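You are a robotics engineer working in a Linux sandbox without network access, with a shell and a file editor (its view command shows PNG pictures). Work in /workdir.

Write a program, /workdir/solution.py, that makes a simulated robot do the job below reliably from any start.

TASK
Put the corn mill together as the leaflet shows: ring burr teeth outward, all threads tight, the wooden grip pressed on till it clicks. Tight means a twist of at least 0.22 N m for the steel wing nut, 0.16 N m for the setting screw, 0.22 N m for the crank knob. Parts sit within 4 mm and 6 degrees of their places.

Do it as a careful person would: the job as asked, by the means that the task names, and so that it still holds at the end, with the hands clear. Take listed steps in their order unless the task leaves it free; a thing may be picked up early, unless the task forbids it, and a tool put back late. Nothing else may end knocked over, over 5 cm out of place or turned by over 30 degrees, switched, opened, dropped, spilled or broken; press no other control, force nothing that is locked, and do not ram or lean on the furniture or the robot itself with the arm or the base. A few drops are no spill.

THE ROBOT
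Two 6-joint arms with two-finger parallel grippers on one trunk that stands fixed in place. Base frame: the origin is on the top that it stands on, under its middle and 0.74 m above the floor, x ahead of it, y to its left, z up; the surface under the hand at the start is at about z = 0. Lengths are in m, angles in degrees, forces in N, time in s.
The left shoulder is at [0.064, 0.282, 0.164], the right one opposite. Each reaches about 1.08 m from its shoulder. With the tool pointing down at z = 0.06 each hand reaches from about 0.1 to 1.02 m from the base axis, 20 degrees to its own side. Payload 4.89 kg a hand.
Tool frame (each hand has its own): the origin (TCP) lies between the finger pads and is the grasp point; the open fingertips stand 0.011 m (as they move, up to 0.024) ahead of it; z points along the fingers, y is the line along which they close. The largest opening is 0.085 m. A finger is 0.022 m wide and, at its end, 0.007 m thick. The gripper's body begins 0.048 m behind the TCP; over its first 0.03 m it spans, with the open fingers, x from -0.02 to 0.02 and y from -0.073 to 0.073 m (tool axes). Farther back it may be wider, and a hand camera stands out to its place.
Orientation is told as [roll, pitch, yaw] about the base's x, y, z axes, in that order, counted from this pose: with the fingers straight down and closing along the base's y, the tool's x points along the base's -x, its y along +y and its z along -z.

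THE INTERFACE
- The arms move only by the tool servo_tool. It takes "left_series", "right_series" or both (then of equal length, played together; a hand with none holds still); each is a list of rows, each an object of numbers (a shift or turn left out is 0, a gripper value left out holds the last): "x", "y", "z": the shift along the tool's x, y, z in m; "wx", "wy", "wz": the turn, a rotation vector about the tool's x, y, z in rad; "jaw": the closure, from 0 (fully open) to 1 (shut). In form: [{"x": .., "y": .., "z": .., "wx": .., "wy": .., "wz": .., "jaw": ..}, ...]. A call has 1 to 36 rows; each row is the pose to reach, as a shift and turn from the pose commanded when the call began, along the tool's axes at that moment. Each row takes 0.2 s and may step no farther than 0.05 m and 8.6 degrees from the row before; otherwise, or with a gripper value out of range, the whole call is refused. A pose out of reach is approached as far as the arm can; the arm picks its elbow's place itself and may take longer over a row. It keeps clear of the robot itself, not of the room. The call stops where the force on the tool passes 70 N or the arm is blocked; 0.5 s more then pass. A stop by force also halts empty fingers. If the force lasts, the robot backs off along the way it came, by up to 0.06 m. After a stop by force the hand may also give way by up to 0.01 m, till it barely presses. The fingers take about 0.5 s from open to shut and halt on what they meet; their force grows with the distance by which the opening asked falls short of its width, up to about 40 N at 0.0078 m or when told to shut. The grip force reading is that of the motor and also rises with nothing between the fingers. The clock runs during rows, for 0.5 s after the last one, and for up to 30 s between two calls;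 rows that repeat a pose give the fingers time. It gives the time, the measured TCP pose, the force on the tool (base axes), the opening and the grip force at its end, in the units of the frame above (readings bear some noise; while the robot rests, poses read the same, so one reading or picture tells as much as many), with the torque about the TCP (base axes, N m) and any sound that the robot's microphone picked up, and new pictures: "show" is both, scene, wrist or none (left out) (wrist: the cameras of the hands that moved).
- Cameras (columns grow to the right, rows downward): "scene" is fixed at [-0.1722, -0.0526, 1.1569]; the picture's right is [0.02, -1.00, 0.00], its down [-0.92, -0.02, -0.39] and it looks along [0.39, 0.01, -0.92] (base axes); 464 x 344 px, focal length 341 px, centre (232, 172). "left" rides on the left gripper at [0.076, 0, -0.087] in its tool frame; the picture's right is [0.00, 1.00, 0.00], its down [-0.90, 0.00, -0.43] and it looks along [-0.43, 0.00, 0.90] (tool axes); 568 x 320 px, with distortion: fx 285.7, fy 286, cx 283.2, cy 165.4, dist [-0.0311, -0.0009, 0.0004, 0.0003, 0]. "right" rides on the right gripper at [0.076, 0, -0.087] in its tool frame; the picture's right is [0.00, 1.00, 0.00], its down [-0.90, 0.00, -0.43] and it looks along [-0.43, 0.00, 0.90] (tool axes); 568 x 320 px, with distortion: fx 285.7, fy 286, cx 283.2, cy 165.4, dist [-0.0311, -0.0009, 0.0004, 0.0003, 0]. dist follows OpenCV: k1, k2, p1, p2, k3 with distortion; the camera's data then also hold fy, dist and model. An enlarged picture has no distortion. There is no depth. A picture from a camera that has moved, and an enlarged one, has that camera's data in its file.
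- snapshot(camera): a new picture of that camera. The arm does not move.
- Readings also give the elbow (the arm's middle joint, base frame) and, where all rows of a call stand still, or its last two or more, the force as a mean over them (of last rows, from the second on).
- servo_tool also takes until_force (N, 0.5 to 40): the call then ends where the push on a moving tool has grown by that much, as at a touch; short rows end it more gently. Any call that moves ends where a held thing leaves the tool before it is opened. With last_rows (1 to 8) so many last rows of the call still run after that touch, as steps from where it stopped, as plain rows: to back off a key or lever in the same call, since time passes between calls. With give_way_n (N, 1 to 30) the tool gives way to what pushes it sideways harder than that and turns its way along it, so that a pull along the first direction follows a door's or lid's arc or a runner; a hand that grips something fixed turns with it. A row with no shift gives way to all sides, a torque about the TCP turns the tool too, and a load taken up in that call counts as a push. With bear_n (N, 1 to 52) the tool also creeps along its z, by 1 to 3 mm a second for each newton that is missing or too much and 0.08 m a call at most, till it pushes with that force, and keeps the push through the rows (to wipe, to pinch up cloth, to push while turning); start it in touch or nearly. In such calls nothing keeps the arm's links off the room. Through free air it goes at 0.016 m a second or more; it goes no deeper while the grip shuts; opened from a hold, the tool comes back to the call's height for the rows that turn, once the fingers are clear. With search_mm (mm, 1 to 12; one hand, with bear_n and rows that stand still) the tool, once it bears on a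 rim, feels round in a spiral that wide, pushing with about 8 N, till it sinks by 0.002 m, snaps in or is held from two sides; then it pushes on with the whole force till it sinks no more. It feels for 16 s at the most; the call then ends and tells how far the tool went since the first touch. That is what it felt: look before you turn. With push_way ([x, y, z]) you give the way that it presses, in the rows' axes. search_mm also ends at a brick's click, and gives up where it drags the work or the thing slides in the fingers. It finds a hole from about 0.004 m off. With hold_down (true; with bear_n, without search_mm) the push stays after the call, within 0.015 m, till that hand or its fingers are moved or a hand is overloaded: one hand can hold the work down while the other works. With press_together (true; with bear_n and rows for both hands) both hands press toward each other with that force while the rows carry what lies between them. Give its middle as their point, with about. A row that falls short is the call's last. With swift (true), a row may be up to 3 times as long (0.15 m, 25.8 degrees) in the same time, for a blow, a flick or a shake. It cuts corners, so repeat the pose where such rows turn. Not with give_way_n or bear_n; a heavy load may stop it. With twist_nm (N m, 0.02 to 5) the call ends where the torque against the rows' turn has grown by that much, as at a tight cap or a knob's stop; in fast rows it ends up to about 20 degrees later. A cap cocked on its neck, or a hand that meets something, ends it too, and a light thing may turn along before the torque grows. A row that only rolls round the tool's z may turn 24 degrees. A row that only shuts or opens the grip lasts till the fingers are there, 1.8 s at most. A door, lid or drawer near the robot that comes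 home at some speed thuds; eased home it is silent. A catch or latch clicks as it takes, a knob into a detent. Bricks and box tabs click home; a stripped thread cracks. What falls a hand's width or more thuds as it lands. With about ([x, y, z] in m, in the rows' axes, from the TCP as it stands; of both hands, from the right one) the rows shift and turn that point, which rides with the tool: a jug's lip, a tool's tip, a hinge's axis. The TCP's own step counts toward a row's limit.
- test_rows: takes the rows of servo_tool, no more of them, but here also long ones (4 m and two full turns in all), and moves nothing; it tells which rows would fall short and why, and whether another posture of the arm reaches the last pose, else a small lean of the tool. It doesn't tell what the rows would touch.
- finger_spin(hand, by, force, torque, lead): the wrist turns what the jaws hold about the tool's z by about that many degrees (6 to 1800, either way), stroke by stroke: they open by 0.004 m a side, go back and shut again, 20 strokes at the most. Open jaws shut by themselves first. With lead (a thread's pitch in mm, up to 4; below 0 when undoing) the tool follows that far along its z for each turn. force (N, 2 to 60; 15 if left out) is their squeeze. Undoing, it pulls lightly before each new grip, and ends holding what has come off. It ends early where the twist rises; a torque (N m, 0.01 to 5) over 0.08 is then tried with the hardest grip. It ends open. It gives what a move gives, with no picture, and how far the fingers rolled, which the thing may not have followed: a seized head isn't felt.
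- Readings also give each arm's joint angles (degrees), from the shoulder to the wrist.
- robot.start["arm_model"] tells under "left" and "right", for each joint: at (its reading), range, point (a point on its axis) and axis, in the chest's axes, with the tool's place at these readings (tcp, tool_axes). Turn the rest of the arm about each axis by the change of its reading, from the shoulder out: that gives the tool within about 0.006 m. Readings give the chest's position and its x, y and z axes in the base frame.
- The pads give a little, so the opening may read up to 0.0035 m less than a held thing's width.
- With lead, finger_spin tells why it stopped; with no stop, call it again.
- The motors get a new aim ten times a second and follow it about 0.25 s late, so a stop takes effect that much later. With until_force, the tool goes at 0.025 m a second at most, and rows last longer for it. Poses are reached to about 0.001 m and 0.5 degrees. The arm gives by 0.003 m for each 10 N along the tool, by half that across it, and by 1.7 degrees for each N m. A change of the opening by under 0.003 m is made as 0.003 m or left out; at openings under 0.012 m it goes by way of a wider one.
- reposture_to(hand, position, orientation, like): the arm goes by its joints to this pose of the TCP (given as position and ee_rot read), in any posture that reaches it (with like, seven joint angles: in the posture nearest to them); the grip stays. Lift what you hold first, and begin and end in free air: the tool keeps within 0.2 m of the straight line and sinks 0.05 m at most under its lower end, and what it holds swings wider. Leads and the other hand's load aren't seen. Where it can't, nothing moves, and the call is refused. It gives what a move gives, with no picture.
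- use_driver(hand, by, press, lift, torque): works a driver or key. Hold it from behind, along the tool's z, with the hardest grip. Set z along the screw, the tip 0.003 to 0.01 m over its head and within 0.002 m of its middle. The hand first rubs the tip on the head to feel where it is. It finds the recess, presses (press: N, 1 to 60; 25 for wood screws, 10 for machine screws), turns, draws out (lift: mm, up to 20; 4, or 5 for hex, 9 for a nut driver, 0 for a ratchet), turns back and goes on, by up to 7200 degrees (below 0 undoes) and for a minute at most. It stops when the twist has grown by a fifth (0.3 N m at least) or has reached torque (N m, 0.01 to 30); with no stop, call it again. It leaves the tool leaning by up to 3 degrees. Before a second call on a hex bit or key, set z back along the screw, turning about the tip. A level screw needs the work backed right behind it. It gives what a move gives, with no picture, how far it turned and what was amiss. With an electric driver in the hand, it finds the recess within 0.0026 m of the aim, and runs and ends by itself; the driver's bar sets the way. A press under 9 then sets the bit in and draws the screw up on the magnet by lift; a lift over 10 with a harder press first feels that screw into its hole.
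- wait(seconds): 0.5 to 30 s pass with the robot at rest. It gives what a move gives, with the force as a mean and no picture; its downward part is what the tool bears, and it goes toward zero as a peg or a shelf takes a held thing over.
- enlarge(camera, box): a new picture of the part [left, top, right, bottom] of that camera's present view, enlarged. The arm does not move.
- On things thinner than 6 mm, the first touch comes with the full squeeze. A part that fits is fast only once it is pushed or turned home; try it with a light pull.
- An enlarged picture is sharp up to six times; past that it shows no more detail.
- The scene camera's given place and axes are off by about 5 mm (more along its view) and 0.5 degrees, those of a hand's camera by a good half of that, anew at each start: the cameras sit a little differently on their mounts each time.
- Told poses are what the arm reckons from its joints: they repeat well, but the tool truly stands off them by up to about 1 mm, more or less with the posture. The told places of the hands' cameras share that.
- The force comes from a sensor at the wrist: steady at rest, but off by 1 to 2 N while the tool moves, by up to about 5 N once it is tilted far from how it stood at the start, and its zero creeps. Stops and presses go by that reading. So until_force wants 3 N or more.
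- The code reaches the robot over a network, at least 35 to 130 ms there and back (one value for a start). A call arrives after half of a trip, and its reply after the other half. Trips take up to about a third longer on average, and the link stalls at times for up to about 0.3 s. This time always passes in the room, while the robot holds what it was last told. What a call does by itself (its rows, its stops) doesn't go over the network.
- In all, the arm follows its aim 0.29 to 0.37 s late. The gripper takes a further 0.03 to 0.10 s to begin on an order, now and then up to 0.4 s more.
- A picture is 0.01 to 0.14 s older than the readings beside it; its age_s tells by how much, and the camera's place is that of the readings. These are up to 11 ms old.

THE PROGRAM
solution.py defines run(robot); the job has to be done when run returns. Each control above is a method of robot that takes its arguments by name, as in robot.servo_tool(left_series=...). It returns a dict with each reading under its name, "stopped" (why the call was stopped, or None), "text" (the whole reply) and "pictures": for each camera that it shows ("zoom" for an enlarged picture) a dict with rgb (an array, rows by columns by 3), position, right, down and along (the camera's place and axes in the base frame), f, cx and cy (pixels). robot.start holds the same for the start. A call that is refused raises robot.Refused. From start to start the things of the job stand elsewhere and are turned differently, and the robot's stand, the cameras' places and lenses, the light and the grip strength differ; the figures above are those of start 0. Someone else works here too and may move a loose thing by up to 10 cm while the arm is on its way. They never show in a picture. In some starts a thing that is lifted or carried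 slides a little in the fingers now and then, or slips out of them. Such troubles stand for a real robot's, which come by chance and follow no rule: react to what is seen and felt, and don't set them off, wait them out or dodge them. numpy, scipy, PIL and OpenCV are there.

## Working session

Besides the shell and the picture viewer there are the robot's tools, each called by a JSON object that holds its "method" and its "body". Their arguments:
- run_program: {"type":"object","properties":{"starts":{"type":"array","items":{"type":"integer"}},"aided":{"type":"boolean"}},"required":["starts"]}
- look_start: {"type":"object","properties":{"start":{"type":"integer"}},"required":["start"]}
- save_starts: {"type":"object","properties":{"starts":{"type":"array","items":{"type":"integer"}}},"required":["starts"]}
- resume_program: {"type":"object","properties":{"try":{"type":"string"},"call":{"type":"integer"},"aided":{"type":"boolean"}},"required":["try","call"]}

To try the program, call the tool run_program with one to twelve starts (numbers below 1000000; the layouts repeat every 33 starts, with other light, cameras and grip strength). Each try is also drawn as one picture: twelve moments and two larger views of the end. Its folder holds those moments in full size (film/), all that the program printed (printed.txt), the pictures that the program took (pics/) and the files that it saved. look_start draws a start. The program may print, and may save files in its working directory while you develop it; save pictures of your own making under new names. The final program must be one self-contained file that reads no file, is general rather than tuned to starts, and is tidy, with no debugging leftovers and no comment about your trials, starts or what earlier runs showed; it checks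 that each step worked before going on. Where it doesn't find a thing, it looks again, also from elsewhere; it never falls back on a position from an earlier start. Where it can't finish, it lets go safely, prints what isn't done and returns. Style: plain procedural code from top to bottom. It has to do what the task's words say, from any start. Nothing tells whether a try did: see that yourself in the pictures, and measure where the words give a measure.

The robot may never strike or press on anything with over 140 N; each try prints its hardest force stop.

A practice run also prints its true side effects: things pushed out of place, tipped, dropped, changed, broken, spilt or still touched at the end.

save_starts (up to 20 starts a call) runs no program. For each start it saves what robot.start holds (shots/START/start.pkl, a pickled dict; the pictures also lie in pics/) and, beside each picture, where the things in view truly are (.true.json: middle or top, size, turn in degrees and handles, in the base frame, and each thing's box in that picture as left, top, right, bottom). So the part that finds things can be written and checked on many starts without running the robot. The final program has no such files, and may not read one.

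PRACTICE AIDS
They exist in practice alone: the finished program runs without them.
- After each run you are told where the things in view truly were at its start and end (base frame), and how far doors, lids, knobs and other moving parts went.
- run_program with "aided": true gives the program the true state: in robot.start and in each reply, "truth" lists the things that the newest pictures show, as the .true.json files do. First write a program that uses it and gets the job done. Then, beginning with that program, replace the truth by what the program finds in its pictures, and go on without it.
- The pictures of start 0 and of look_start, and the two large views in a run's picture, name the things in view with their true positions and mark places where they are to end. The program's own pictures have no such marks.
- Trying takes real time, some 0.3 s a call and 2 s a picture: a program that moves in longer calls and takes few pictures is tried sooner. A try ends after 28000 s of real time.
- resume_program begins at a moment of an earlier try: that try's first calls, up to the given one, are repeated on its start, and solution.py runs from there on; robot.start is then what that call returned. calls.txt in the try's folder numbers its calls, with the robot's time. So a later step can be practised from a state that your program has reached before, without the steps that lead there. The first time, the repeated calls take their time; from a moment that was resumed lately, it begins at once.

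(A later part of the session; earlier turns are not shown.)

```bash
cd /workdir; cat dev/s6_hand.py
```

```text
# ---------------------------------------------------------------- holds

def grasp(width, tips, z_axis, x_axis, spare=20):
    """A hold across width (mm), with the middle of the fingertips at tips (mm) in the part's frame."""
    pose = frame(np.multiply(tips, MM), z_axis, x_axis) @ shift(z=-fingertip(width * MM))
    return {"pose": pose, "width": width * MM, "opening": (width + spare) * MM, "cost": 0}


def turned(holds, angles):
    """The holds, turned about the part's z."""
    return [{**hold, "pose": turn(Z, angle) @ hold["pose"]} for hold in holds for angle in angles]


def either_way(holds):
    """The holds with the camera on either side."""
    return [{**hold, "pose": hold["pose"] @ turn(Z, angle)} for hold in holds for angle in (0, 180)]


def tilted(holds, angles):
    """The holds, tilted along the pads so that the fingertips' lower corners stay as high as before."""
    found = []
    for hold, angle in product(holds, angles):
        corner = shift(x=-np.sign(angle) * 11 * MM, z=fingertip(hold["width"]))
        inward = shift(x=np.clip(angle / 45, -1, 1) * 11 * MM)
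        found.append({**hold, "pose": hold["pose"] @ inward @ corner @ turn(Y, angle) @ inverse(corner)})
    return found


def all_round(name, holds):
    """The holds in every turn that is the same to the part."""
    return turned(holds, range(0, 360, PERIOD[kind_of(name)] or 30))


SLANTS = (0, 12, -12, 22, -22)
# how a part that rests as usual is held when it is put on
HOLDS = {
    "ring": either_way(tilted([grasp(21, (0, 35.2, 4.0), -Z, X, 16)], SLANTS)),
    "auger": turned([grasp(40, (-15, 0, 50), -X, Z)], [9, -11, 29]),
    "hub": tilted([grasp(30, (0, 0, 9.2), -Z, X)], SLANTS),
    "yoke": tilted([grasp(28, (0, 0, 1.5), -Z, Y)], SLANTS),
    "nut": tilted([grasp(34, (0, 0, 5), -Z, Y, 16)], (0, -20, 20, -40, 40)),
    "screw": tilted([grasp(40, (0, 0, 5), -Z, Y, 16)], (0, -20, 20, -40, 40)),
    "crank": [grasp(16, (-30, 0, 1.5), -Z, X),
              *tilted([{**grasp(16, (-30, 0, 1.5), -Z, -X), "cost": 1000}], (0, -15))],
    "knob": either_way(tilted([grasp(32.5, (3.1, 0, 5), -Z, Y)], SLANTS)),
    "grip": (tilted([grasp(29, (-12, 0, 42), -X, Z)], (-20, -35))
             + tilted([grasp(29, (-12, 0, 42), -X, -Z)], [55])),
    "hopper": either_way([grasp(3.8, (0, 58, 78.5), -Z, X)]),
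}
# where else a part can be pinched: the width and the middle (mm), and the line along which the fingers close
ACROSS = [apply(turn(Z, angle), Y) for angle in (0, 25, -25, 60, -60, 90)]
PINCHES = {
    "ring": [(21, (0, 35.2, 7), Y), (21, (0, 35.2, 2), Y), (9, (0, 38, 4.5), Z)],
    "auger": [(40, (0, 0, z), line) for z in (25, 45, 65) for line in ACROSS[:3]],
    "hub": [(30, (0, 0, 20), Y), (7.2, (0, 37, 3.6), Z), (7.2, (0, 39, 3.6), Z + 0.5 * Y)],
    "yoke": [*[(28, (0, y, z), X) for y in (0, 28, 52) for z in (1, 6.5)],
             (7.5, (0, 35, 3.75), Z), (22, (0, 0, 14), Y)],
    "nut": [*[(34, (0, 0, 12.5), X + slant * Y) for slant in (0, 0.3, -0.3)],
            *[(14, (0, 0, 5), line) for line in ACROSS[:3]]],
    "screw": [*[(40, (0, 0, 15), X + slant * Y) for slant in (0, 0.3, -0.3)],
              *[(7, (0, 0, -14), line) for line in ACROSS]],
    "crank": [*[(16, (x, 0, 6), Y) for x in (-30, -50, -68)], (10, (-45, 0, 7), Z),
              *[(32, (0, 0, 7), line) for line in ACROSS[:3]], *[(10, (-95, 0, 35), line) for line in ACROSS]],
    "knob": [(32.5, (3.1, 0, 13), X), (35.2, (-6.3, 0, 11), Y), (35.2, (-6.3, 0, 15), Y)],
    "grip": [(29, (0, 0, z), Y) for z in (20, 36, 54)],
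    "hopper": [(3.8, (0, 58, 85), Y), (45, (0, 0, 6), Y)],
}


def hand_for(name):
    return "left" if name in ("crank", "knob", "grip", "hopper") else "right"


def lowest(balls, ups):
    """How far balls reach down, for each of these ways up."""
    return (balls[:, :3] @ np.atleast_2d(ups).T - balls[:, 3:]).min(0)


def hand_at(pose, opening):
    return placed_balls(pose[None], hand_balls(opening))[0]


def spare_holds(name):
    """Holds for a part as it lies now: each of its pinches from all sides, as deep as there is room."""
    kind, pose, holds = kind_of(name), state["things"][name], []
    floor = apply(pose, outline_of(name, 2 * MM))[:, 2].min()
    floor *= floor > 2 * MM
    for (width, middle, line), spin, angle in product(PINCHES[kind], range(0, 360, PERIOD[kind] or 30),
                                                      range(-60, 61, 15)):
        across = apply(turn(Z, spin), unit(line))
        centred = (frame(apply(turn(Z, spin), middle) * MM, across, -pose[2, :3] + 1e-3 * X)
                   @ frame((0, 0, 0), X, Y) @ turn(Y, angle))
        if (pose @ centred)[2, 2] > -0.4:
            continue
        for aside in {0, np.sign(angle) * 7 * MM}:
            tool = centred @ shift(x=aside, z=-fingertip(width * MM))
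            room = (lowest(hand_at(pose @ tool, width * MM), Z)[0] - floor) / -(pose @ tool)[2, 2]
            for depth in np.arange(min(room - 0.3 * MM, 10 * MM), 2 * MM, -2 * MM):
                balls = np.vstack([hand_at(tool @ shift(z=depth), (width + more) * MM) for more in (5, 14)])
                if (distance_to(balls[:, :3], SHAPES[kind], np.eye(4)) > balls[:, 3]).all():
                    holds.append({"pose": tool @ shift(z=depth), "width": width * MM, "opening": (width + 14) * MM,
                                  "cost": 250 - 15000 * depth + 5000 * abs(aside) + 300 * abs(across @ pose[2, :3])})
                    break
    return either_way(holds)


def as_held(name, hold):
    """A part's pose in the tool's frame; the hub burr, pinched askew by its faces, comes to lie flat on the pads."""
    tool = hold["pose"]
    if name == "hub" and abs(tool[2, 1]) > 0.5:
        tool = turned_about(tool, apply(tool, 0.018 * Z), tool[:3, 0], np.degrees(np.arctan(tool[2, 2] / tool[2, 1])))
    return inverse(tool)


@lru_cache(maxsize=None)
def ways_to_set_down(kind):
    """Ways up from which a part settles to rest; how far each leaves it from the usual one or lets it tip;
    and how far the part reaches down in each."""
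    points, ups, costs = outline_of(kind, 2 * MM), [], []
    falls = np.array([0, 10, 20, 35, 45] + [60, 70] * (kind in ("yoke", "crank")))
    for (tilt, toward), spin, way in product(WAYS_UP[kind] + [(180, 0)] * (kind == "ring"),
                                             range(0, 360, PERIOD[kind] if PERIOD[kind] > 90 else 15),
                                             range(0, 360, 45)):
        leaning = apply(turn(Z, toward + spin) @ turn(Y, tilt) @ turn(Z, way),
                        np.outer(np.sin(np.radians(falls)), X) + np.outer(np.cos(np.radians(falls)), Z))
        heights = -((points - points.mean(0)) @ leaning.T).min(0)
        count = max(1, np.cumprod(np.diff(heights) > 0).sum())
        ups += list(leaning[:count])
        costs += list(10 * abs(tilt - WAYS_UP[kind][0][0]) + 15 * falls[:count])
    return np.array(ups), np.array(costs), (points @ np.transpose(ups)).min(0)


def best_way_up(name, tool, width):
    """The best way up in which a tool, at this pose in a part's frame, can set it down; and how bad that is."""
    ups, costs, foot = ways_to_set_down(kind_of(name))
    balls = np.vstack([hand_at(tool, width + more) for more in (0, 14 * MM)]) * [1, 1, 1, 1.15]
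    steepness = -ups @ tool[:3, 2]
    finger_under, hand_too_low = np.abs(ups @ tool[:3, 1]), (foot - MM - lowest(balls, ups)).clip(0)
    costs = costs + 300 * (1 - steepness) + 5000 * (steepness < 0.48) + 400 * finger_under + 1e6 * hand_too_low
    return ups[costs.argmin()], costs.min()


def way_to_take(name, hand, holds, suits=None):
    """The handiest hold that suits and that the hand has room for, with the posture before it; or None."""
    at, far, found = state["things"][name], rest_of(other(hand)), []
    middle = middle_of(name, at)[0]

    def awkwardness(hold):
        pose = at @ hold["pose"]
        return hold["cost"] + 300 * length(pose[:2, 2]) + 3000 * length((apply(pose, 0.015 * Z) - middle)[:2])

    for hold in sorted(holds, key=awkwardness):
        pose = at @ hold["pose"]
        balls = hand_at(pose, hold["opening"])
        if found and awkwardness(hold) + 100 > min(way["cost"] for way in found):
            break
        if (pose[2, 2] > -0.4 or lowest(balls, Z) < -0.5 * MM or room_around(balls[None], [name]) < 1.5 * MM
                or any(np.less(gap(pose, failed), (4 * MM, 5)).all() for failed in state["failed holds"])):
            continue
        for angles, above in product(postures(hand, pose), postures(hand, pose @ shift(z=-0.06))):
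            if np.abs(above - angles).max() < 30:
                room = min(*clearance(hand, between(angles, above, 5), hold["opening"], None, [name], -0.02, far),
                           *clearance(hand, above, WIDE_OPEN, far=far))
                if room > 1.5 * MM and (suits is None or suits(hold)):
                    cost = awkwardness(hold) + effort_to(hand, angles) + 20000 * max(0.015 - room, 0)
                    found.append({**hold, "cost": cost, "above": above})
    return min(found, key=lambda way: way["cost"], default=None)


# ---------------------------------------------------------------- taking things and putting them down

def look_closely(name, hand):
    """Fits a thing on the table to a picture from close by; tells whether it is still as it was."""
    before, kind = state["things"][name], kind_of(name)
    middle, radius = middle_of(name, before)
    starts = [before] + [before @ shift(z=71.1 * MM) @ turn(Y, 180) @ turn(Z, 180)] * (kind == "grip")
    play = play_on_table(before, 5, 8 if PERIOD[kind] or abs(before[2, 2]) < 0.95 else 0, 0.2, 0.3)
    views = [picture(hand, middle, radius + 0.015)]
    pose, share = max([best_fit(views, shape_of(name), starts, play, others_than(name, before), reach)
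                       for reach in (4.0, 1.5)], key=lambda match: match[1])
    log('close', name, mm(inverse(before) @ pose), round(share, 2), joints(hand))
    state["things"][name] = pose
    if share < (0.4 if kind in ("nut", "knob", "auger") else 0.52):
        forget(name, before)
    return name in state["things"] and gap(before, pose)[0] < 8 * MM


def take(name, hand, way):
    """Tries to pick a thing up from the table; tells whether the hand has it."""
    clear_for(hand)
    travel(hand, way["above"])
    if not look_closely(name, hand):
        return False
    goal = state["things"][name] @ way["pose"]
    set_jaws(hand, way["opening"])
    settle(hand, goal @ shift(z=-0.035))
    if probe(hand, goal, 6, 0.02) < 2 * MM:
        set_jaws(hand, way["width"] - 8 * MM)
    log('closed', name, hand, opening_of(hand), way["width"], mm(inverse(goal) @ tool_pose(hand)), reading(hand, 'force'), 'tool', goal[:3, 2].round(2))
    forget(name, state["things"][name])
    if abs(opening_of(hand) - way["width"] + 0.5 * MM) < 3 * MM:
        state["held"][hand] = (name, as_held(name, way))
        set_jaws(hand, 0)
    else:
        state["failed holds"].append(goal)
        set_jaws(hand, way["opening"])
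    outward = (goal[:3, 3] - arm_base(hand)) * [1, 1, 0]
    by_shoulder = name == "hopper" and length(outward) < 0.28
    glide(hand, shift(*0.01 * Z + 0.025 * by_shoulder * unit(outward)) @ goal @ shift(z=-0.04), 20)
    return bool(state["held"][hand])


def let_go(hand, spare=14 * MM):
    name, in_hand = state["held"][hand]
    state["things"][name] = tool_pose(hand) @ in_hand
    state["held"][hand] = None
    set_jaws(hand, opening_of(hand) + spare)


def set_down(hand, drop):
    """Lowers the load, by drop at the most, till it touches; then lets go."""
    probe(hand, shift(z=-drop) @ aim(hand), 5, 0.012)
    log('set down', state["held"][hand][0], load_pose(hand)[:3, 3], apply(load_pose(hand), outline_of(state["held"][hand][0]))[:, 2].min().round(4), reading(hand, 'force'))
    let_go(hand)
    glide(hand, aim(hand) @ shift(z=-0.05))


# the room that the work takes at the two ends of the mill, in its frame
WORK_SPACE = {"right": [box(-140, 50, -90, 90, 0, 95), box(-85, 50, -120, 120, 0, 450)],
              "left": [box(-140, 50, -75, 75, -330, -100), box(-85, 50, -120, 120, -520, -100)]}


def free_places(name, pose):
    """Places on the table for a thing that rests as at pose, the best first."""
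    mill, side = state["things"]["mill"], -side_of(hand_for(name))
    places = np.array([(x, side * y, 0) for x in np.arange(0.16, 0.61, 0.02) for y in np.arange(-0.1, 0.5, 0.02)])
    middle, radius = middle_of(name, pose)
    balls = np.stack([np.column_stack([places + height * Z, np.full(len(places), radius)])
                      for height in (0.01, 0.12)], 1)
    room = np.min([room_around(balls, [name]), length(places[:, :2]) - radius - 0.14,
                   0.55 - radius - np.abs(places[:, 1] - mill[1, 3]),
                   *[length(places[:, :2] - arm_base(hand)[:2]) - radius - 0.21 for hand in HANDS],
                   *[distance_to(places + 0.1 * Z, boxes[:1 + (middle[2] > 0.025)], mill) - radius + 0.03
                     for boxes in WORK_SPACE.values()]], 0)
    return places[np.argsort(0.05 * length(places - (0.4, side * 0.2, 0)) - room)][:25]


def put_aside(hand, up):
    """Puts the load down in the open, this way up in its own frame, turned as is handy."""
    name, in_hand = state["held"][hand]
    rest = resting(kind_of(name), np.degrees(np.arccos(np.clip(up[2], -1, 1))), heading(up))
    rest = shift(*-middle_of(name, rest)[0][:2]) @ rest
    times_moved = sum(each == name for each, _ in state["used pinches"])
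    rest = turn(Z, 50 * times_moved - 90 * side_of(hand_for(name)) - heading(rest[:3, 2])) @ rest
    for place, yaw in product(free_places(name, rest), (0, 45, -45, 90, -90, 135, -135, 180)):
        goal = shift(*place) @ turn(Z, yaw) @ rest @ inverse(in_hand)
        for angles, above in product(postures(hand, goal), has_room(hand, shift(z=0.03) @ goal, 0.02)):
            if above[5] > 20 and np.abs(above - angles).max() < 20 and postures(hand, goal @ shift(z=-0.05)) and (
                    clearance(hand, angles, WIDE_OPEN, floor=-0.03)[0] > 0.01):
                travel(hand, above)
                return set_down(hand, 0.05)
    raise Trouble(f"there is no room for the {name}")


def ways_to_push(name):
    """Where shut fingertips can begin to push a part over the table, and the push; the most promising first."""
    balls, options = load_balls((name, state["things"][name])), []
    foot = np.r_[balls[:, :2].mean(0), max(balls[:, 2].min(), 0)]
    overhead = np.array([(*(foot + height * Z), 0.04) for height in (0.06, 0.12)])
    for yaw, far in product(range(0, 360, 15), (0.06, 0.03)):
        way = apply(turn(Z, yaw), X)
        pushes = np.outer(np.linspace(0, far, 6), np.r_[way, 0])[:, None]
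        rooms = room_around(balls + pushes, [name])
        if rooms.min() < min(rooms[0], 3 * MM) - MM:
            continue
        worth = rooms[-1] + room_around(overhead + pushes[-1:], [name])[0]
        behind = foot + way * (((balls[:, :3] - foot) @ way).min() - 0.013)
        for (lean, toward), spin in product([(0, 0), *product((20, 40), range(0, 360, 45))], (90, -90, 0, 180)):
            tool = turn(apply(turn(Z, toward), X), lean) @ turn(Z, yaw + spin) @ turn(X, 180) @ shift(z=-fingertip(0))
            tool = shift(*behind) @ shift(z=1.5 * MM - lowest(hand_at(tool, 0), Z)[0]) @ tool
            options.append((0.0003 * lean + 0.01 * (spin % 180 == 0) - worth, tool, (far + 5 * MM) * way))
    return [option[1:] for option in sorted(options, key=lambda option: option[0])]


def push_out(name):
    """Pushes a part that lies too close to something to be pinched toward the open; tells whether it could."""
    rests = {hand: rest_of(other(hand)) for hand in HANDS}
    for (tool, push), hand in product(ways_to_push(name), hands_near(state["things"][name][:3, 3])):
        above, end = tool @ shift(z=-0.05), shift(*push) @ tool
        for path in product(*[postures(hand, pose) for pose in (above, tool, end)]):
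            if np.ptp(path, axis=0).max() < 30 and all(
                    clearance(hand, between(*leg), 0, None, ignore, -0.02, rests[hand]).min() > 1.5 * MM
                    for leg, ignore in ((path[:2], ()), (path[1:], [name]))):
                log('push out', name, hand, push.round(3), tool[:3, 2].round(2))
                park(other(hand))
                set_jaws(hand, 0)
                travel(hand, path[0])
                glide(hand, tool, 5)
                forget(name, shift(*push) @ state["things"][name])
                probe(hand, end, 8)
                glide(hand, shift(*-5 * MM * unit(push)) @ aim(hand) @ shift(z=-0.05))
                look_for(name)
                return True
    return False


def way_to_move(name):
    """The hand and the hold by which a part is best moved, with the way up to set it down in; or None."""
    holds = spare_holds(name)
    for hold in holds:
        hold["up"], cost = best_way_up(name, inverse(as_held(name, hold)), hold["width"])
        hold["cost"] += cost + 300 * state["used pinches"].count((name, hold["width"]))
    ways = [(hand, way) for hand in HANDS for way in [way_to_take(name, hand, holds)] if way]
    return min(ways, key=lambda each: each[1]["cost"], default=None)


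def loose_parts():
    return [name for name in SEATS if name in state["things"] and name not in state["fitted"]]


def hindrance_to(name):
    """The loose part, if there is one that can be moved, which keeps the hands from this one."""
    things = state["things"]
    for each in loose_parts():
        if 0 < length(things[each][:3, 3] - things[name][:3, 3]) < 0.2:
            pose = things.pop(each)
            freed = way_to_move(name)
            things[each] = pose
            if freed and way_to_move(each):
                return each


def move_aside(name):
    """Moves a part into the open and toward its usual way up, or makes way for that; tells whether it could."""
    for _ in range(5):
        if name not in state["things"]:
            look_for(name)
        hand, way = way_to_move(name) or (None, None)
        if not way:
            hindrance = hindrance_to(name)
            return move_aside(hindrance) if hindrance else push_out(name)
        log('aside', name, hand, 'up', state['things'][name][2, :3].round(2), 'to', way["up"].round(2), round(way["cost"]))
        if take(name, hand, way):
            put_aside(hand, way["up"])
            state["used pinches"].append((name, way["width"]))
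            if all(abs(np.degrees(np.arccos(way["up"][2])) - tilt) > 2 for tilt, _ in WAYS_UP[kind_of(name)]):
                forget(name, state["things"][name])
                look_for(name)
            return True
    return False


def lies_on(upper, lower):
    """Whether one loose part lies on or in another."""
    above, below = [apply(state["things"][name], outline_of(name)) for name in (upper, lower)]
    outline = cv2.convexHull(below[:, :2].astype(np.float32))
    return above[:, 2].mean() > below[:, 2].mean() and any(
        cv2.pointPolygonTest(outline, point, False) > 0 for point in above[:, :2].tolist())


def clear_way(name):
    """Moves aside the other loose parts that lie on this one, or where it and its hand have to go."""
    if "hopper" not in state["things"]:
        look_for("hopper")
    for each in 2 * loose_parts():
        if each in state["things"] and each != name:
            points = apply(state["things"][each], outline_of(each))
            under_shoulder = any((length(points[points[:, 2] > 0.07] - arm_base(hand)) < 0.26).any() for hand in HANDS)
            if name in state["things"] and lies_on(each, name):
                forget(each, state["things"][each])
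                move_aside(each)
            elif under_shoulder or distance_to(points, WORK_SPACE[hand_for(name)], state["things"]["mill"]).min() < 0:
                move_aside(each)
```

```bash
cd /workdir; cat dev/ex_body.py; echo ------; cat dev/t_body.py; echo ------; cat dev/t.py; echo -----; cat dev/mock.py
```

```text
from lib import *
import lib, re
def self_gap(h,q,o):
    t,a=arm_frames(h,q); a=a[0]; A=np.vstack([a[18:],placed_balls(t,hand_balls(o))[0]])
    G=length(A[:,None,:3]-a[None,:12,:3])-A[:,None,3]-a[None,:12,3]; i,j=np.unravel_index(G.argmin(),G.shape)
    return G.min(),unit(a[j,:3]-A[i,:3])
def track(h,q,poses):
    out=[]
    for P in poses:
        A=min(postures(h,P),key=lambda a:np.abs(a-q).max(),default=None)
        if A is None or np.abs(A-q).max()>25 or abs(A[5])<8: break
        q=A; out.append(q)
    return out
def sample_case(h,q0,kind,rng,o):
    P0=arm_frames(h,q0)[0][0]; s=side_of(h)
    for _ in range(400):
        if kind=='level':
            R=frame((rng.uniform(.22,.4),-s*rng.uniform(.15,.33),rng.uniform(.09,.18)),s*Y+rng.normal(0,.22,3),Z)@turn(Z,rng.uniform(-160,160))
        else:
            a=rng.uniform(-40,130); R=frame(arm_base(h)*[1,1,0]+apply(turn(Z,s*a),X*rng.uniform(.15,.33))+Z*rng.uniform(.02,.1),-Z+rng.normal(0,.45,3)*[1,1,0],X)@turn(Z,rng.uniform(-180,180))
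        if gap(P0,R)[1]>170 or not any(.045<self_gap(h,q,o)[0]<.075 for q in postures(h,R)): continue
        path=track(h,q0,[blend(P0,R,t) for t in np.linspace(0,1,25)[1:]])
        if len(path)<24 or not .045<self_gap(h,path[-1],o)[0]<.075 or min(self_gap(h,q,o)[0] for q in path)<.043: continue
        d=self_gap(h,path[-1],o)[1]; poses=[shift(*d*k*.002)@R for k in range(35)]; Q=track(h,path[-1],poses)
        if len(Q)>3 and self_gap(h,Q[-1],o)[0]<.025: return poses[:len(Q)],Q
def run(robot):
    begin(robot); rng=np.random.default_rng(int(robot.start['pictures']['left']['rgb'].sum())%1000); out=[]
    for h in HANDS: travel(h,np.array([0,-20,0,85,65,90,0.]))
    for h in HANDS:
        for kind,q0 in (('level',[-10,-5,0,115,20,20,0]),('down',[20,-15,0,115,100,90,0]),('down',[0,-10,0,110,-50,-90,0])):
            try: travel(h,np.array(q0,float))
            except Trouble as e: log('no',h,q0,e); continue
            for o in (.085,.02):
                set_jaws(h,o)
                for n in range(70 if kind=='level' else 35):
                    c=sample_case(h,joints(h),kind,rng,o)
                    if not c: break
                    rows=[dict(zip(("x","y","z","wx","wy","wz"),to_steps(inverse(aim(h))@P).tolist())) for P in c[0]]
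                    try: r=robot.test_rows(**{h+'_series':rows})
                    except robot.Refused as e: log('refused',e); continue
                    out.append((h,kind,o,np.array(c[1]),r['text']))
                log(h,kind,o,len(out),out[-1][-1][:300]); pickle.dump(out,open('body.pkl','wb'))
        travel(h,np.array([0,-20,0,85,65,90,0.]))
if __name__=='__main__':
    rng=np.random.default_rng(0)
    for kind,q0 in (('level',[-10,-5,0,115,20,20,0]),('down',[20,-15,0,115,100,90,0]),('down',[0,-10,0,110,-50,-90,0])):
        t=time.time(); T,a=arm_frames('left',np.array(q0,float)); print(T[0][:3,3],T[0][:3,2],a[0][12:,2].min(),[len(c[1]) if c else 0 for c in [sample_case('left',np.array(q0,float),kind,rng,.085) for _ in range(8)]],time.time()-t)
------
from lib import *
import re,collections
D=sum([pickle.load(open(f'/workdir/runs/044_start{s}/body.pkl','rb')) for s in (0,16)],[])
CASES=[]; why_=collections.Counter()
for h,kind,o,Q,t in D:
    m=re.search(r'\(row (\d+): ([^;]*)',t); why_[m and m[2]]+=1
    k=int(m[1])-1 if m else len(Q); hit=bool(m) and 'body' in m[2]
    CASES.append((h,kind,o,Q,k,hit))
def pair(h,q,o):
    t,a=arm_frames(h,q); a=a[0]; A=np.vstack([a[18:],placed_balls(t,hand_balls(o))[0]])
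    G=length(A[:,None,:3]-a[None,:12,:3])-A[:,None,3]-a[None,:12,3]; i,j=np.unravel_index(G.argmin(),G.shape)
    return G.min(),int(i+18),int(j)
if __name__=='__main__':
    print(why_,'first row',sum(c[4]==0 for c in CASES))
    S=collections.defaultdict(list)
    for h,kind,o,Q,k,hit in CASES:
        if hit and k>0:
            g,i,j=pair(h,Q[k-1],o); n={47:28,48:29,49:30}.get(i,i); S[(min(n,31),j,o if n>23 else 0)].append(g*1e3)
    for k in sorted(S): print(k,len(S[k]),np.percentile(S[k],[0,25,50,75,100]).round())
------
from t_body import *
from scipy.optimize import least_squares
def local(h,q,o):
    t,a=arm_frames(h,q); a=a[0]; A=np.vstack([a[18:],placed_balls(t,hand_balls(o))[0]])
    aside=unit(a[3,:3]-a[1,:3]); up=unit(a[5,:3]-a[4,:3]); P=A[:,:3]-arm_base(h)
    return np.column_stack([P@aside,P@up,P@np.cross(aside,up),length(P[:,:2]),P[:,2],A[:,3]])
B=[c for c in CASES if c[5] and c[4]>0]
L=np.array([local(h,(Q[k-1]+Q[k])/2,o) for h,kind,o,Q,k,hit in B])*1e3
n=L.shape[1]; grp=np.array([0,0,0,0,1,1,2,3,4,5]+([6,7,8]+[9]*16)*2); print(n,len(grp))
def cyl(r,z,R,Zt,rho):
    a=r-(R-rho); b=z-(Zt-rho); return np.hypot(a.clip(0),b.clip(0))+np.maximum(a,b).clip(max=0)-rho
def model(p):
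    a,u,w,r,z,s=L.transpose(2,0,1); s=s+p[8:][grp]
    d=np.stack([cyl(np.hypot(u,w),np.abs(a-100)+100,p[0],p[1],p[2]),cyl(r,z,p[3],p[4],0),cyl(r,z,p[5],60,0),cyl(np.hypot(a-138,w),-u,p[6],0,0)])-s
    return d
def res(p): return np.r_[model(p).min((0,2)),0.3*p[8:]]
p0=np.r_[75,225,20,90,-65,75,68,0,np.zeros(10)]
r=least_squares(res,p0,loss='soft_l1',f_scale=3); print(r.x.round(1)); e=res(r.x)[:len(L)]; print(np.percentile(e,[0,2,10,50,90,98,100]).round(1))
d=model(r.x); S=collections.defaultdict(list)
for i in range(len(L)):
    k,j=np.unravel_index(d[:,i].argmin(),d[:,i].shape); S[(int(k),int(grp[j]),B[i][2])].append(e[i])
for k in sorted(S):
    if len(S[k])>4: print(k,len(S[k]),np.percentile(S[k],[0,25,50,75,100]).round())
-----
"""planning-only simulation on synthetic layouts: python mock.py first last [slip probability]"""
from lib import *
import lib,sys,time,traceback,builtins
LAY=pickle.load(open('/workdir/data/layouts.pkl','rb'))
REG={'hopper':(-190,-350,240,-70),'yoke':(-175,-110,220,460),'crank':(-195,-330,290,20),'grip':(-160,-470,160,-50),'hub':(0,20,290,390),'ring':(-120,-205,250,280),
     'auger':(-155,140,-50,270),'screw':(-110,80,260,475),'knob':(-150,-500,205,50),'nut 1':(-220,-260,256,200),'nut 2':(-220,-260,256,200)}
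def layout(rng):
    while True:
        M=shift(rng.uniform(.305,.375),rng.uniform(-.135,.11))@turn(Z,rng.uniform(-7,7))@frame((0,0,.135),-Y,Z); T={'mill':M}
        src=LAY[rng.choice(list(LAY))]; T['leaflet']=M@inverse(src['mill'])@src['leaflet']@shift(rng.uniform(-.01,.01),rng.uniform(-.04,.04))
        src=LAY[rng.choice(list(LAY))]; T['block']=M@inverse(src['mill'])@src['block']
        for n in ['auger']+[k for k in REG if k!='auger']:
            r=resting(kind_of(n),*WAYS_UP[kind_of(n)][0]); r=shift(*-middle_of(n,r)[0][:2])@r
            for _ in range(200):
                y0,z0,y1,z1=REG[n]; p=apply(M,np.array([-135,rng.uniform(y0,y1),rng.uniform(z0,z1)])*MM)
                yaw=rng.uniform(-12,30)+heading(M[:3,2])-heading(r[:3,2]) if n=='auger' else rng.uniform(0,360)
                P=shift(*p)@turn(Z,yaw)@r; pts=apply(P,outline_of(n))
                if (min(distance_to(pts,shape_of(k),T[k]).min() for k in T)>0.018 and min(distance_to(apply(T[k],outline_of(k)),shape_of(n),P).min() for k in T)>0.018
                    and length(pts[:,:2]).min()>.075 and min(length(pts[:,:2]-arm_base(h)[:2]).min() for h in HANDS)>.115+.05*(n=='hopper') and p[0]>.08): T[n]=P; break
            else: break
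        else: return T
class Robot:
    class Refused(Exception): pass
    def __init__(s):
        s.q={'left':np.array([-1.5,2.9,0,80.9,83.8,90,-1.6]),'right':np.array([26.2,5.7,0,70.4,76.1,90,26.3])}; s.open=dict.fromkeys(HANDS,.085); s.stop=dict.fromkeys(HANDS,0); s.n=0
        s.start={**s.reply(),'pictures':{}}
    def reply(s,text='',stopped=None):
        r={'text':text,'stopped':stopped}
        for h in HANDS:
            P=arm_frames(h,s.q[h])[0][0]
            r.update({h+'_position':P[:3,3],h+'_ee_rot':Rotation.from_matrix((P@turn(Y,180))[:3,:3]).as_euler('xyz',degrees=True),h+'_joint angles':s.q[h],h+'_grip_width':s.open[h],h+'_force':[0,0,0],h+'_moment':[0,0,0]})
        return r
    def servo_tool(s,**k):
        h='left' if 'left_series' in k else 'right'; P=arm_frames(h,s.q[h])[0][0]; s.n+=1
        for row in k[h+'_series']:
            G=P@from_steps(np.array([row[a] for a in ('x','y','z','wx','wy','wz')]))
            if 'jaw' in row: s.open[h]=max((1-row['jaw'])*.085,min(s.stop[h],s.open[h]))
            A=min(postures(h,G),key=lambda a:np.abs(a-s.q[h]).max(),default=None)
            if A is None or np.abs(A-s.q[h]).max()>60: state['short']=(h,s.q[h],A,G); return s.reply('out of reach')
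            s.q[h]=A
            if state['held'][h] and 'until_force' not in k and len(k[h+'_series'])>3 and RNG.random()<SLIP:
                s.open[h]=s.stop[h]=0; return s.reply('left the tool','left the tool')
        return s.reply('','twist' if 'twist_nm' in k and RNG.random()<.4 else None)
    def reposture_to(s,hand,like,**k): s.q[hand]=np.array(like); return s.reply()
def landed(n,P,ways):
    k=kind_of(n)
    for spread in np.arange(0.0 if len(ways)==1 else .03,.3,.002):
        r=resting(k,*ways[RNG.integers(len(ways))]); r=shift(*-middle_of(n,r)[0][:2])@r
        Q=shift(*(middle_of(n,P)[0][:2]+RNG.normal(0,spread,2)))@turn(Z,RNG.uniform(0,360))@r
        if room_around(load_balls((n,Q))[None],[n])[0]>0 and min(distance_to(apply(T,outline_of(m)),shape_of(n),Q).min() for m,T in state['things'].items() if m!=n)>0: return Q
def m_look_for(n):
    P=state['last seen'][n]; k=kind_of(n); low=apply(P,outline_of(n))[:,2].min(); tilt=np.degrees(np.arccos(np.clip(P[2,2],-1,1)))
    if low>.012: P=landed(n,P,WAYS_UP[k][:1]*2+[w for w in WAYS_UP[k] if (k,w[0]) not in(('ring',90),('screw',0))]+[(180,0)]*(k=='ring')); EV.append(f'drop {n} {np.degrees(np.arccos(P[2,2])):.0f}')
    elif all(abs(tilt-t)>3 for t,_ in WAYS_UP[k]+[(180,0)]): P=landed(n,P,[min(WAYS_UP[k],key=lambda w:abs(w[0]-tilt)-25*(w==WAYS_UP[k][0]))])
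    state['things'][n]=P; clear_for(hands_near(P[:3,3])[0])
def wrap_stop(f,get):
    def g(*a):
        for h,w in get(*a): R.stop[h]=w
        return f(*a)
    return g
lib.take=wrap_stop(lib.take,lambda n,h,w:[(h,w['width'])]); lib.push_auger=wrap_stop(lib.push_auger,lambda:[('right',.0136)])
lib.turn_tight=wrap_stop(lib.turn_tight,lambda n:[(hand_for(n),THREADS[kind_of(n)][1]['width'])]); lib.tighten_knob=wrap_stop(lib.tighten_knob,lambda:[('right',.03)])
_pg=lib.press_grip
def pg(): R.stop['left']=0; state['clicked']=True; _pg()
lib.press_grip=pg
def m_insert(hand,home,deepest=0,force=7):
    n=state['held'][hand][0]; probe(hand,over_seat(hand,home-3*MM if kind_of(n) in THREADS or home>.015 else 0),5)
    if height_of(hand)>home: raise Trouble(f'{n} insert short')
def m_set_down(hand,drop):
    probe(hand,shift(z=-apply(load_pose(hand),outline_of(state['held'][hand][0]))[:,2].min())@aim(hand),5); let_go(hand); glide(hand,aim(hand)@shift(z=-.05))
def m_socket(hand): state['held'][hand]=('hub',state['held'][hand][1]@turn(Z,RNG.uniform(0,90)))
def m_see(n,*a,**k):
    o=inverse(seat_of(n))@state['things'][n]; state['things'][n]=seat_of(n)@shift(z=o[2,3])@turn(Z,heading(o[:3,0])); return True
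def m_note(n,v,l): state['things'][n]=TRUE[n]; return True
def m_log(*a):
    if a[0] in('aside','push out'): EV.append(f'{a[0]} {a[1]}')
    if a[0]=='TROUBLE' and 'slipped' not in str(a[1]): EV.append(f'!{a[1]}')
    if a[0]=='lower' and abs(a[1])>25: EV.append(f'lower {a[1]:.0f} {np.round(a[2])}')
    if a[0]=='turning' and a[2]>0: EV.append(f'{a[1]} sl{a[2]}')
    if a[0]=='route' and a[1]>100: EV.append(f'rrt{a[1]}')
    if a[0]=='DONE': DONE.append(a[1])
    if os.environ.get('V'): builtins.print(*a)
    if time.process_time()-T1>240: raise RuntimeError('too long')
for k,v in dict(look_for=m_look_for,insert=m_insert,set_down=m_set_down,find_socket=m_socket,note=m_note,log=m_log,picture=lambda *a:{},both_views=lambda *a:[],see_load=lambda *a:0,see_part=m_see,
    look_closely=lambda *a:True,calibrate=lambda *a:1,log_things=lambda:0).items(): setattr(lib,k,v)
def m_twist(h,a): return 0 if opening_of(h)>R.stop[h]+.003 else 1
lib.twist_on=m_twist
_route=lib.route
def m_route(h,g):
    state['goal']=(h,g)
    if state['held'][h] and os.environ.get('ROUTES'):
        with open(os.environ['ROUTES'],'ab') as f: pickle.dump({k:x for k,x in state.items() if k not in('robot','mounts','lenses')},f)
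    return _route(h,g)
lib.route=m_route
def m_snap(tag=''): state['stack']=[f'{f.name}:{f.lineno}' for f in traceback.extract_stack()[2:-2]]; SN.append((tag,0,pickle.dumps({k:x for k,x in state.items() if k not in('robot','mounts','lenses')})))
lib.snap=m_snap
SLIP=float(sys.argv[3]) if sys.argv[3:] else 0
for seed in (range(int(sys.argv[1]),int(sys.argv[2])) if sys.argv[2]!='-' else map(int,sys.argv[1].split(','))):
    RNG=np.random.default_rng(seed); TRUE=layout(RNG); R=Robot(); EV=[]; DONE=[]; SN=[]; T1=time.process_time()
    try: lib._run(R)
    except Exception as e: EV.append('CRASH '+(str(e) if 'too long' in str(e) else traceback.format_exc()[-500:]))
    if SN: os.makedirs(f'/workdir/runs/mock/{seed}',exist_ok=True); pickle.dump(SN,open(f'/workdir/runs/mock/{seed}/snaps.pkl','wb'))
    from itertools import groupby
    ev=[k+(f' x{n}' if n>1 else '') for k,g in groupby(EV) for n in [len(list(g))]]
    builtins.print(seed,'OK' if len(DONE)==11 else 'FAIL '+list(SEATS)[len(DONE)],TRUE['mill'][:2,3].round(2),f'{time.process_time()-T1:.0f}s','; '.join(ev)[:900],flush=True)
```

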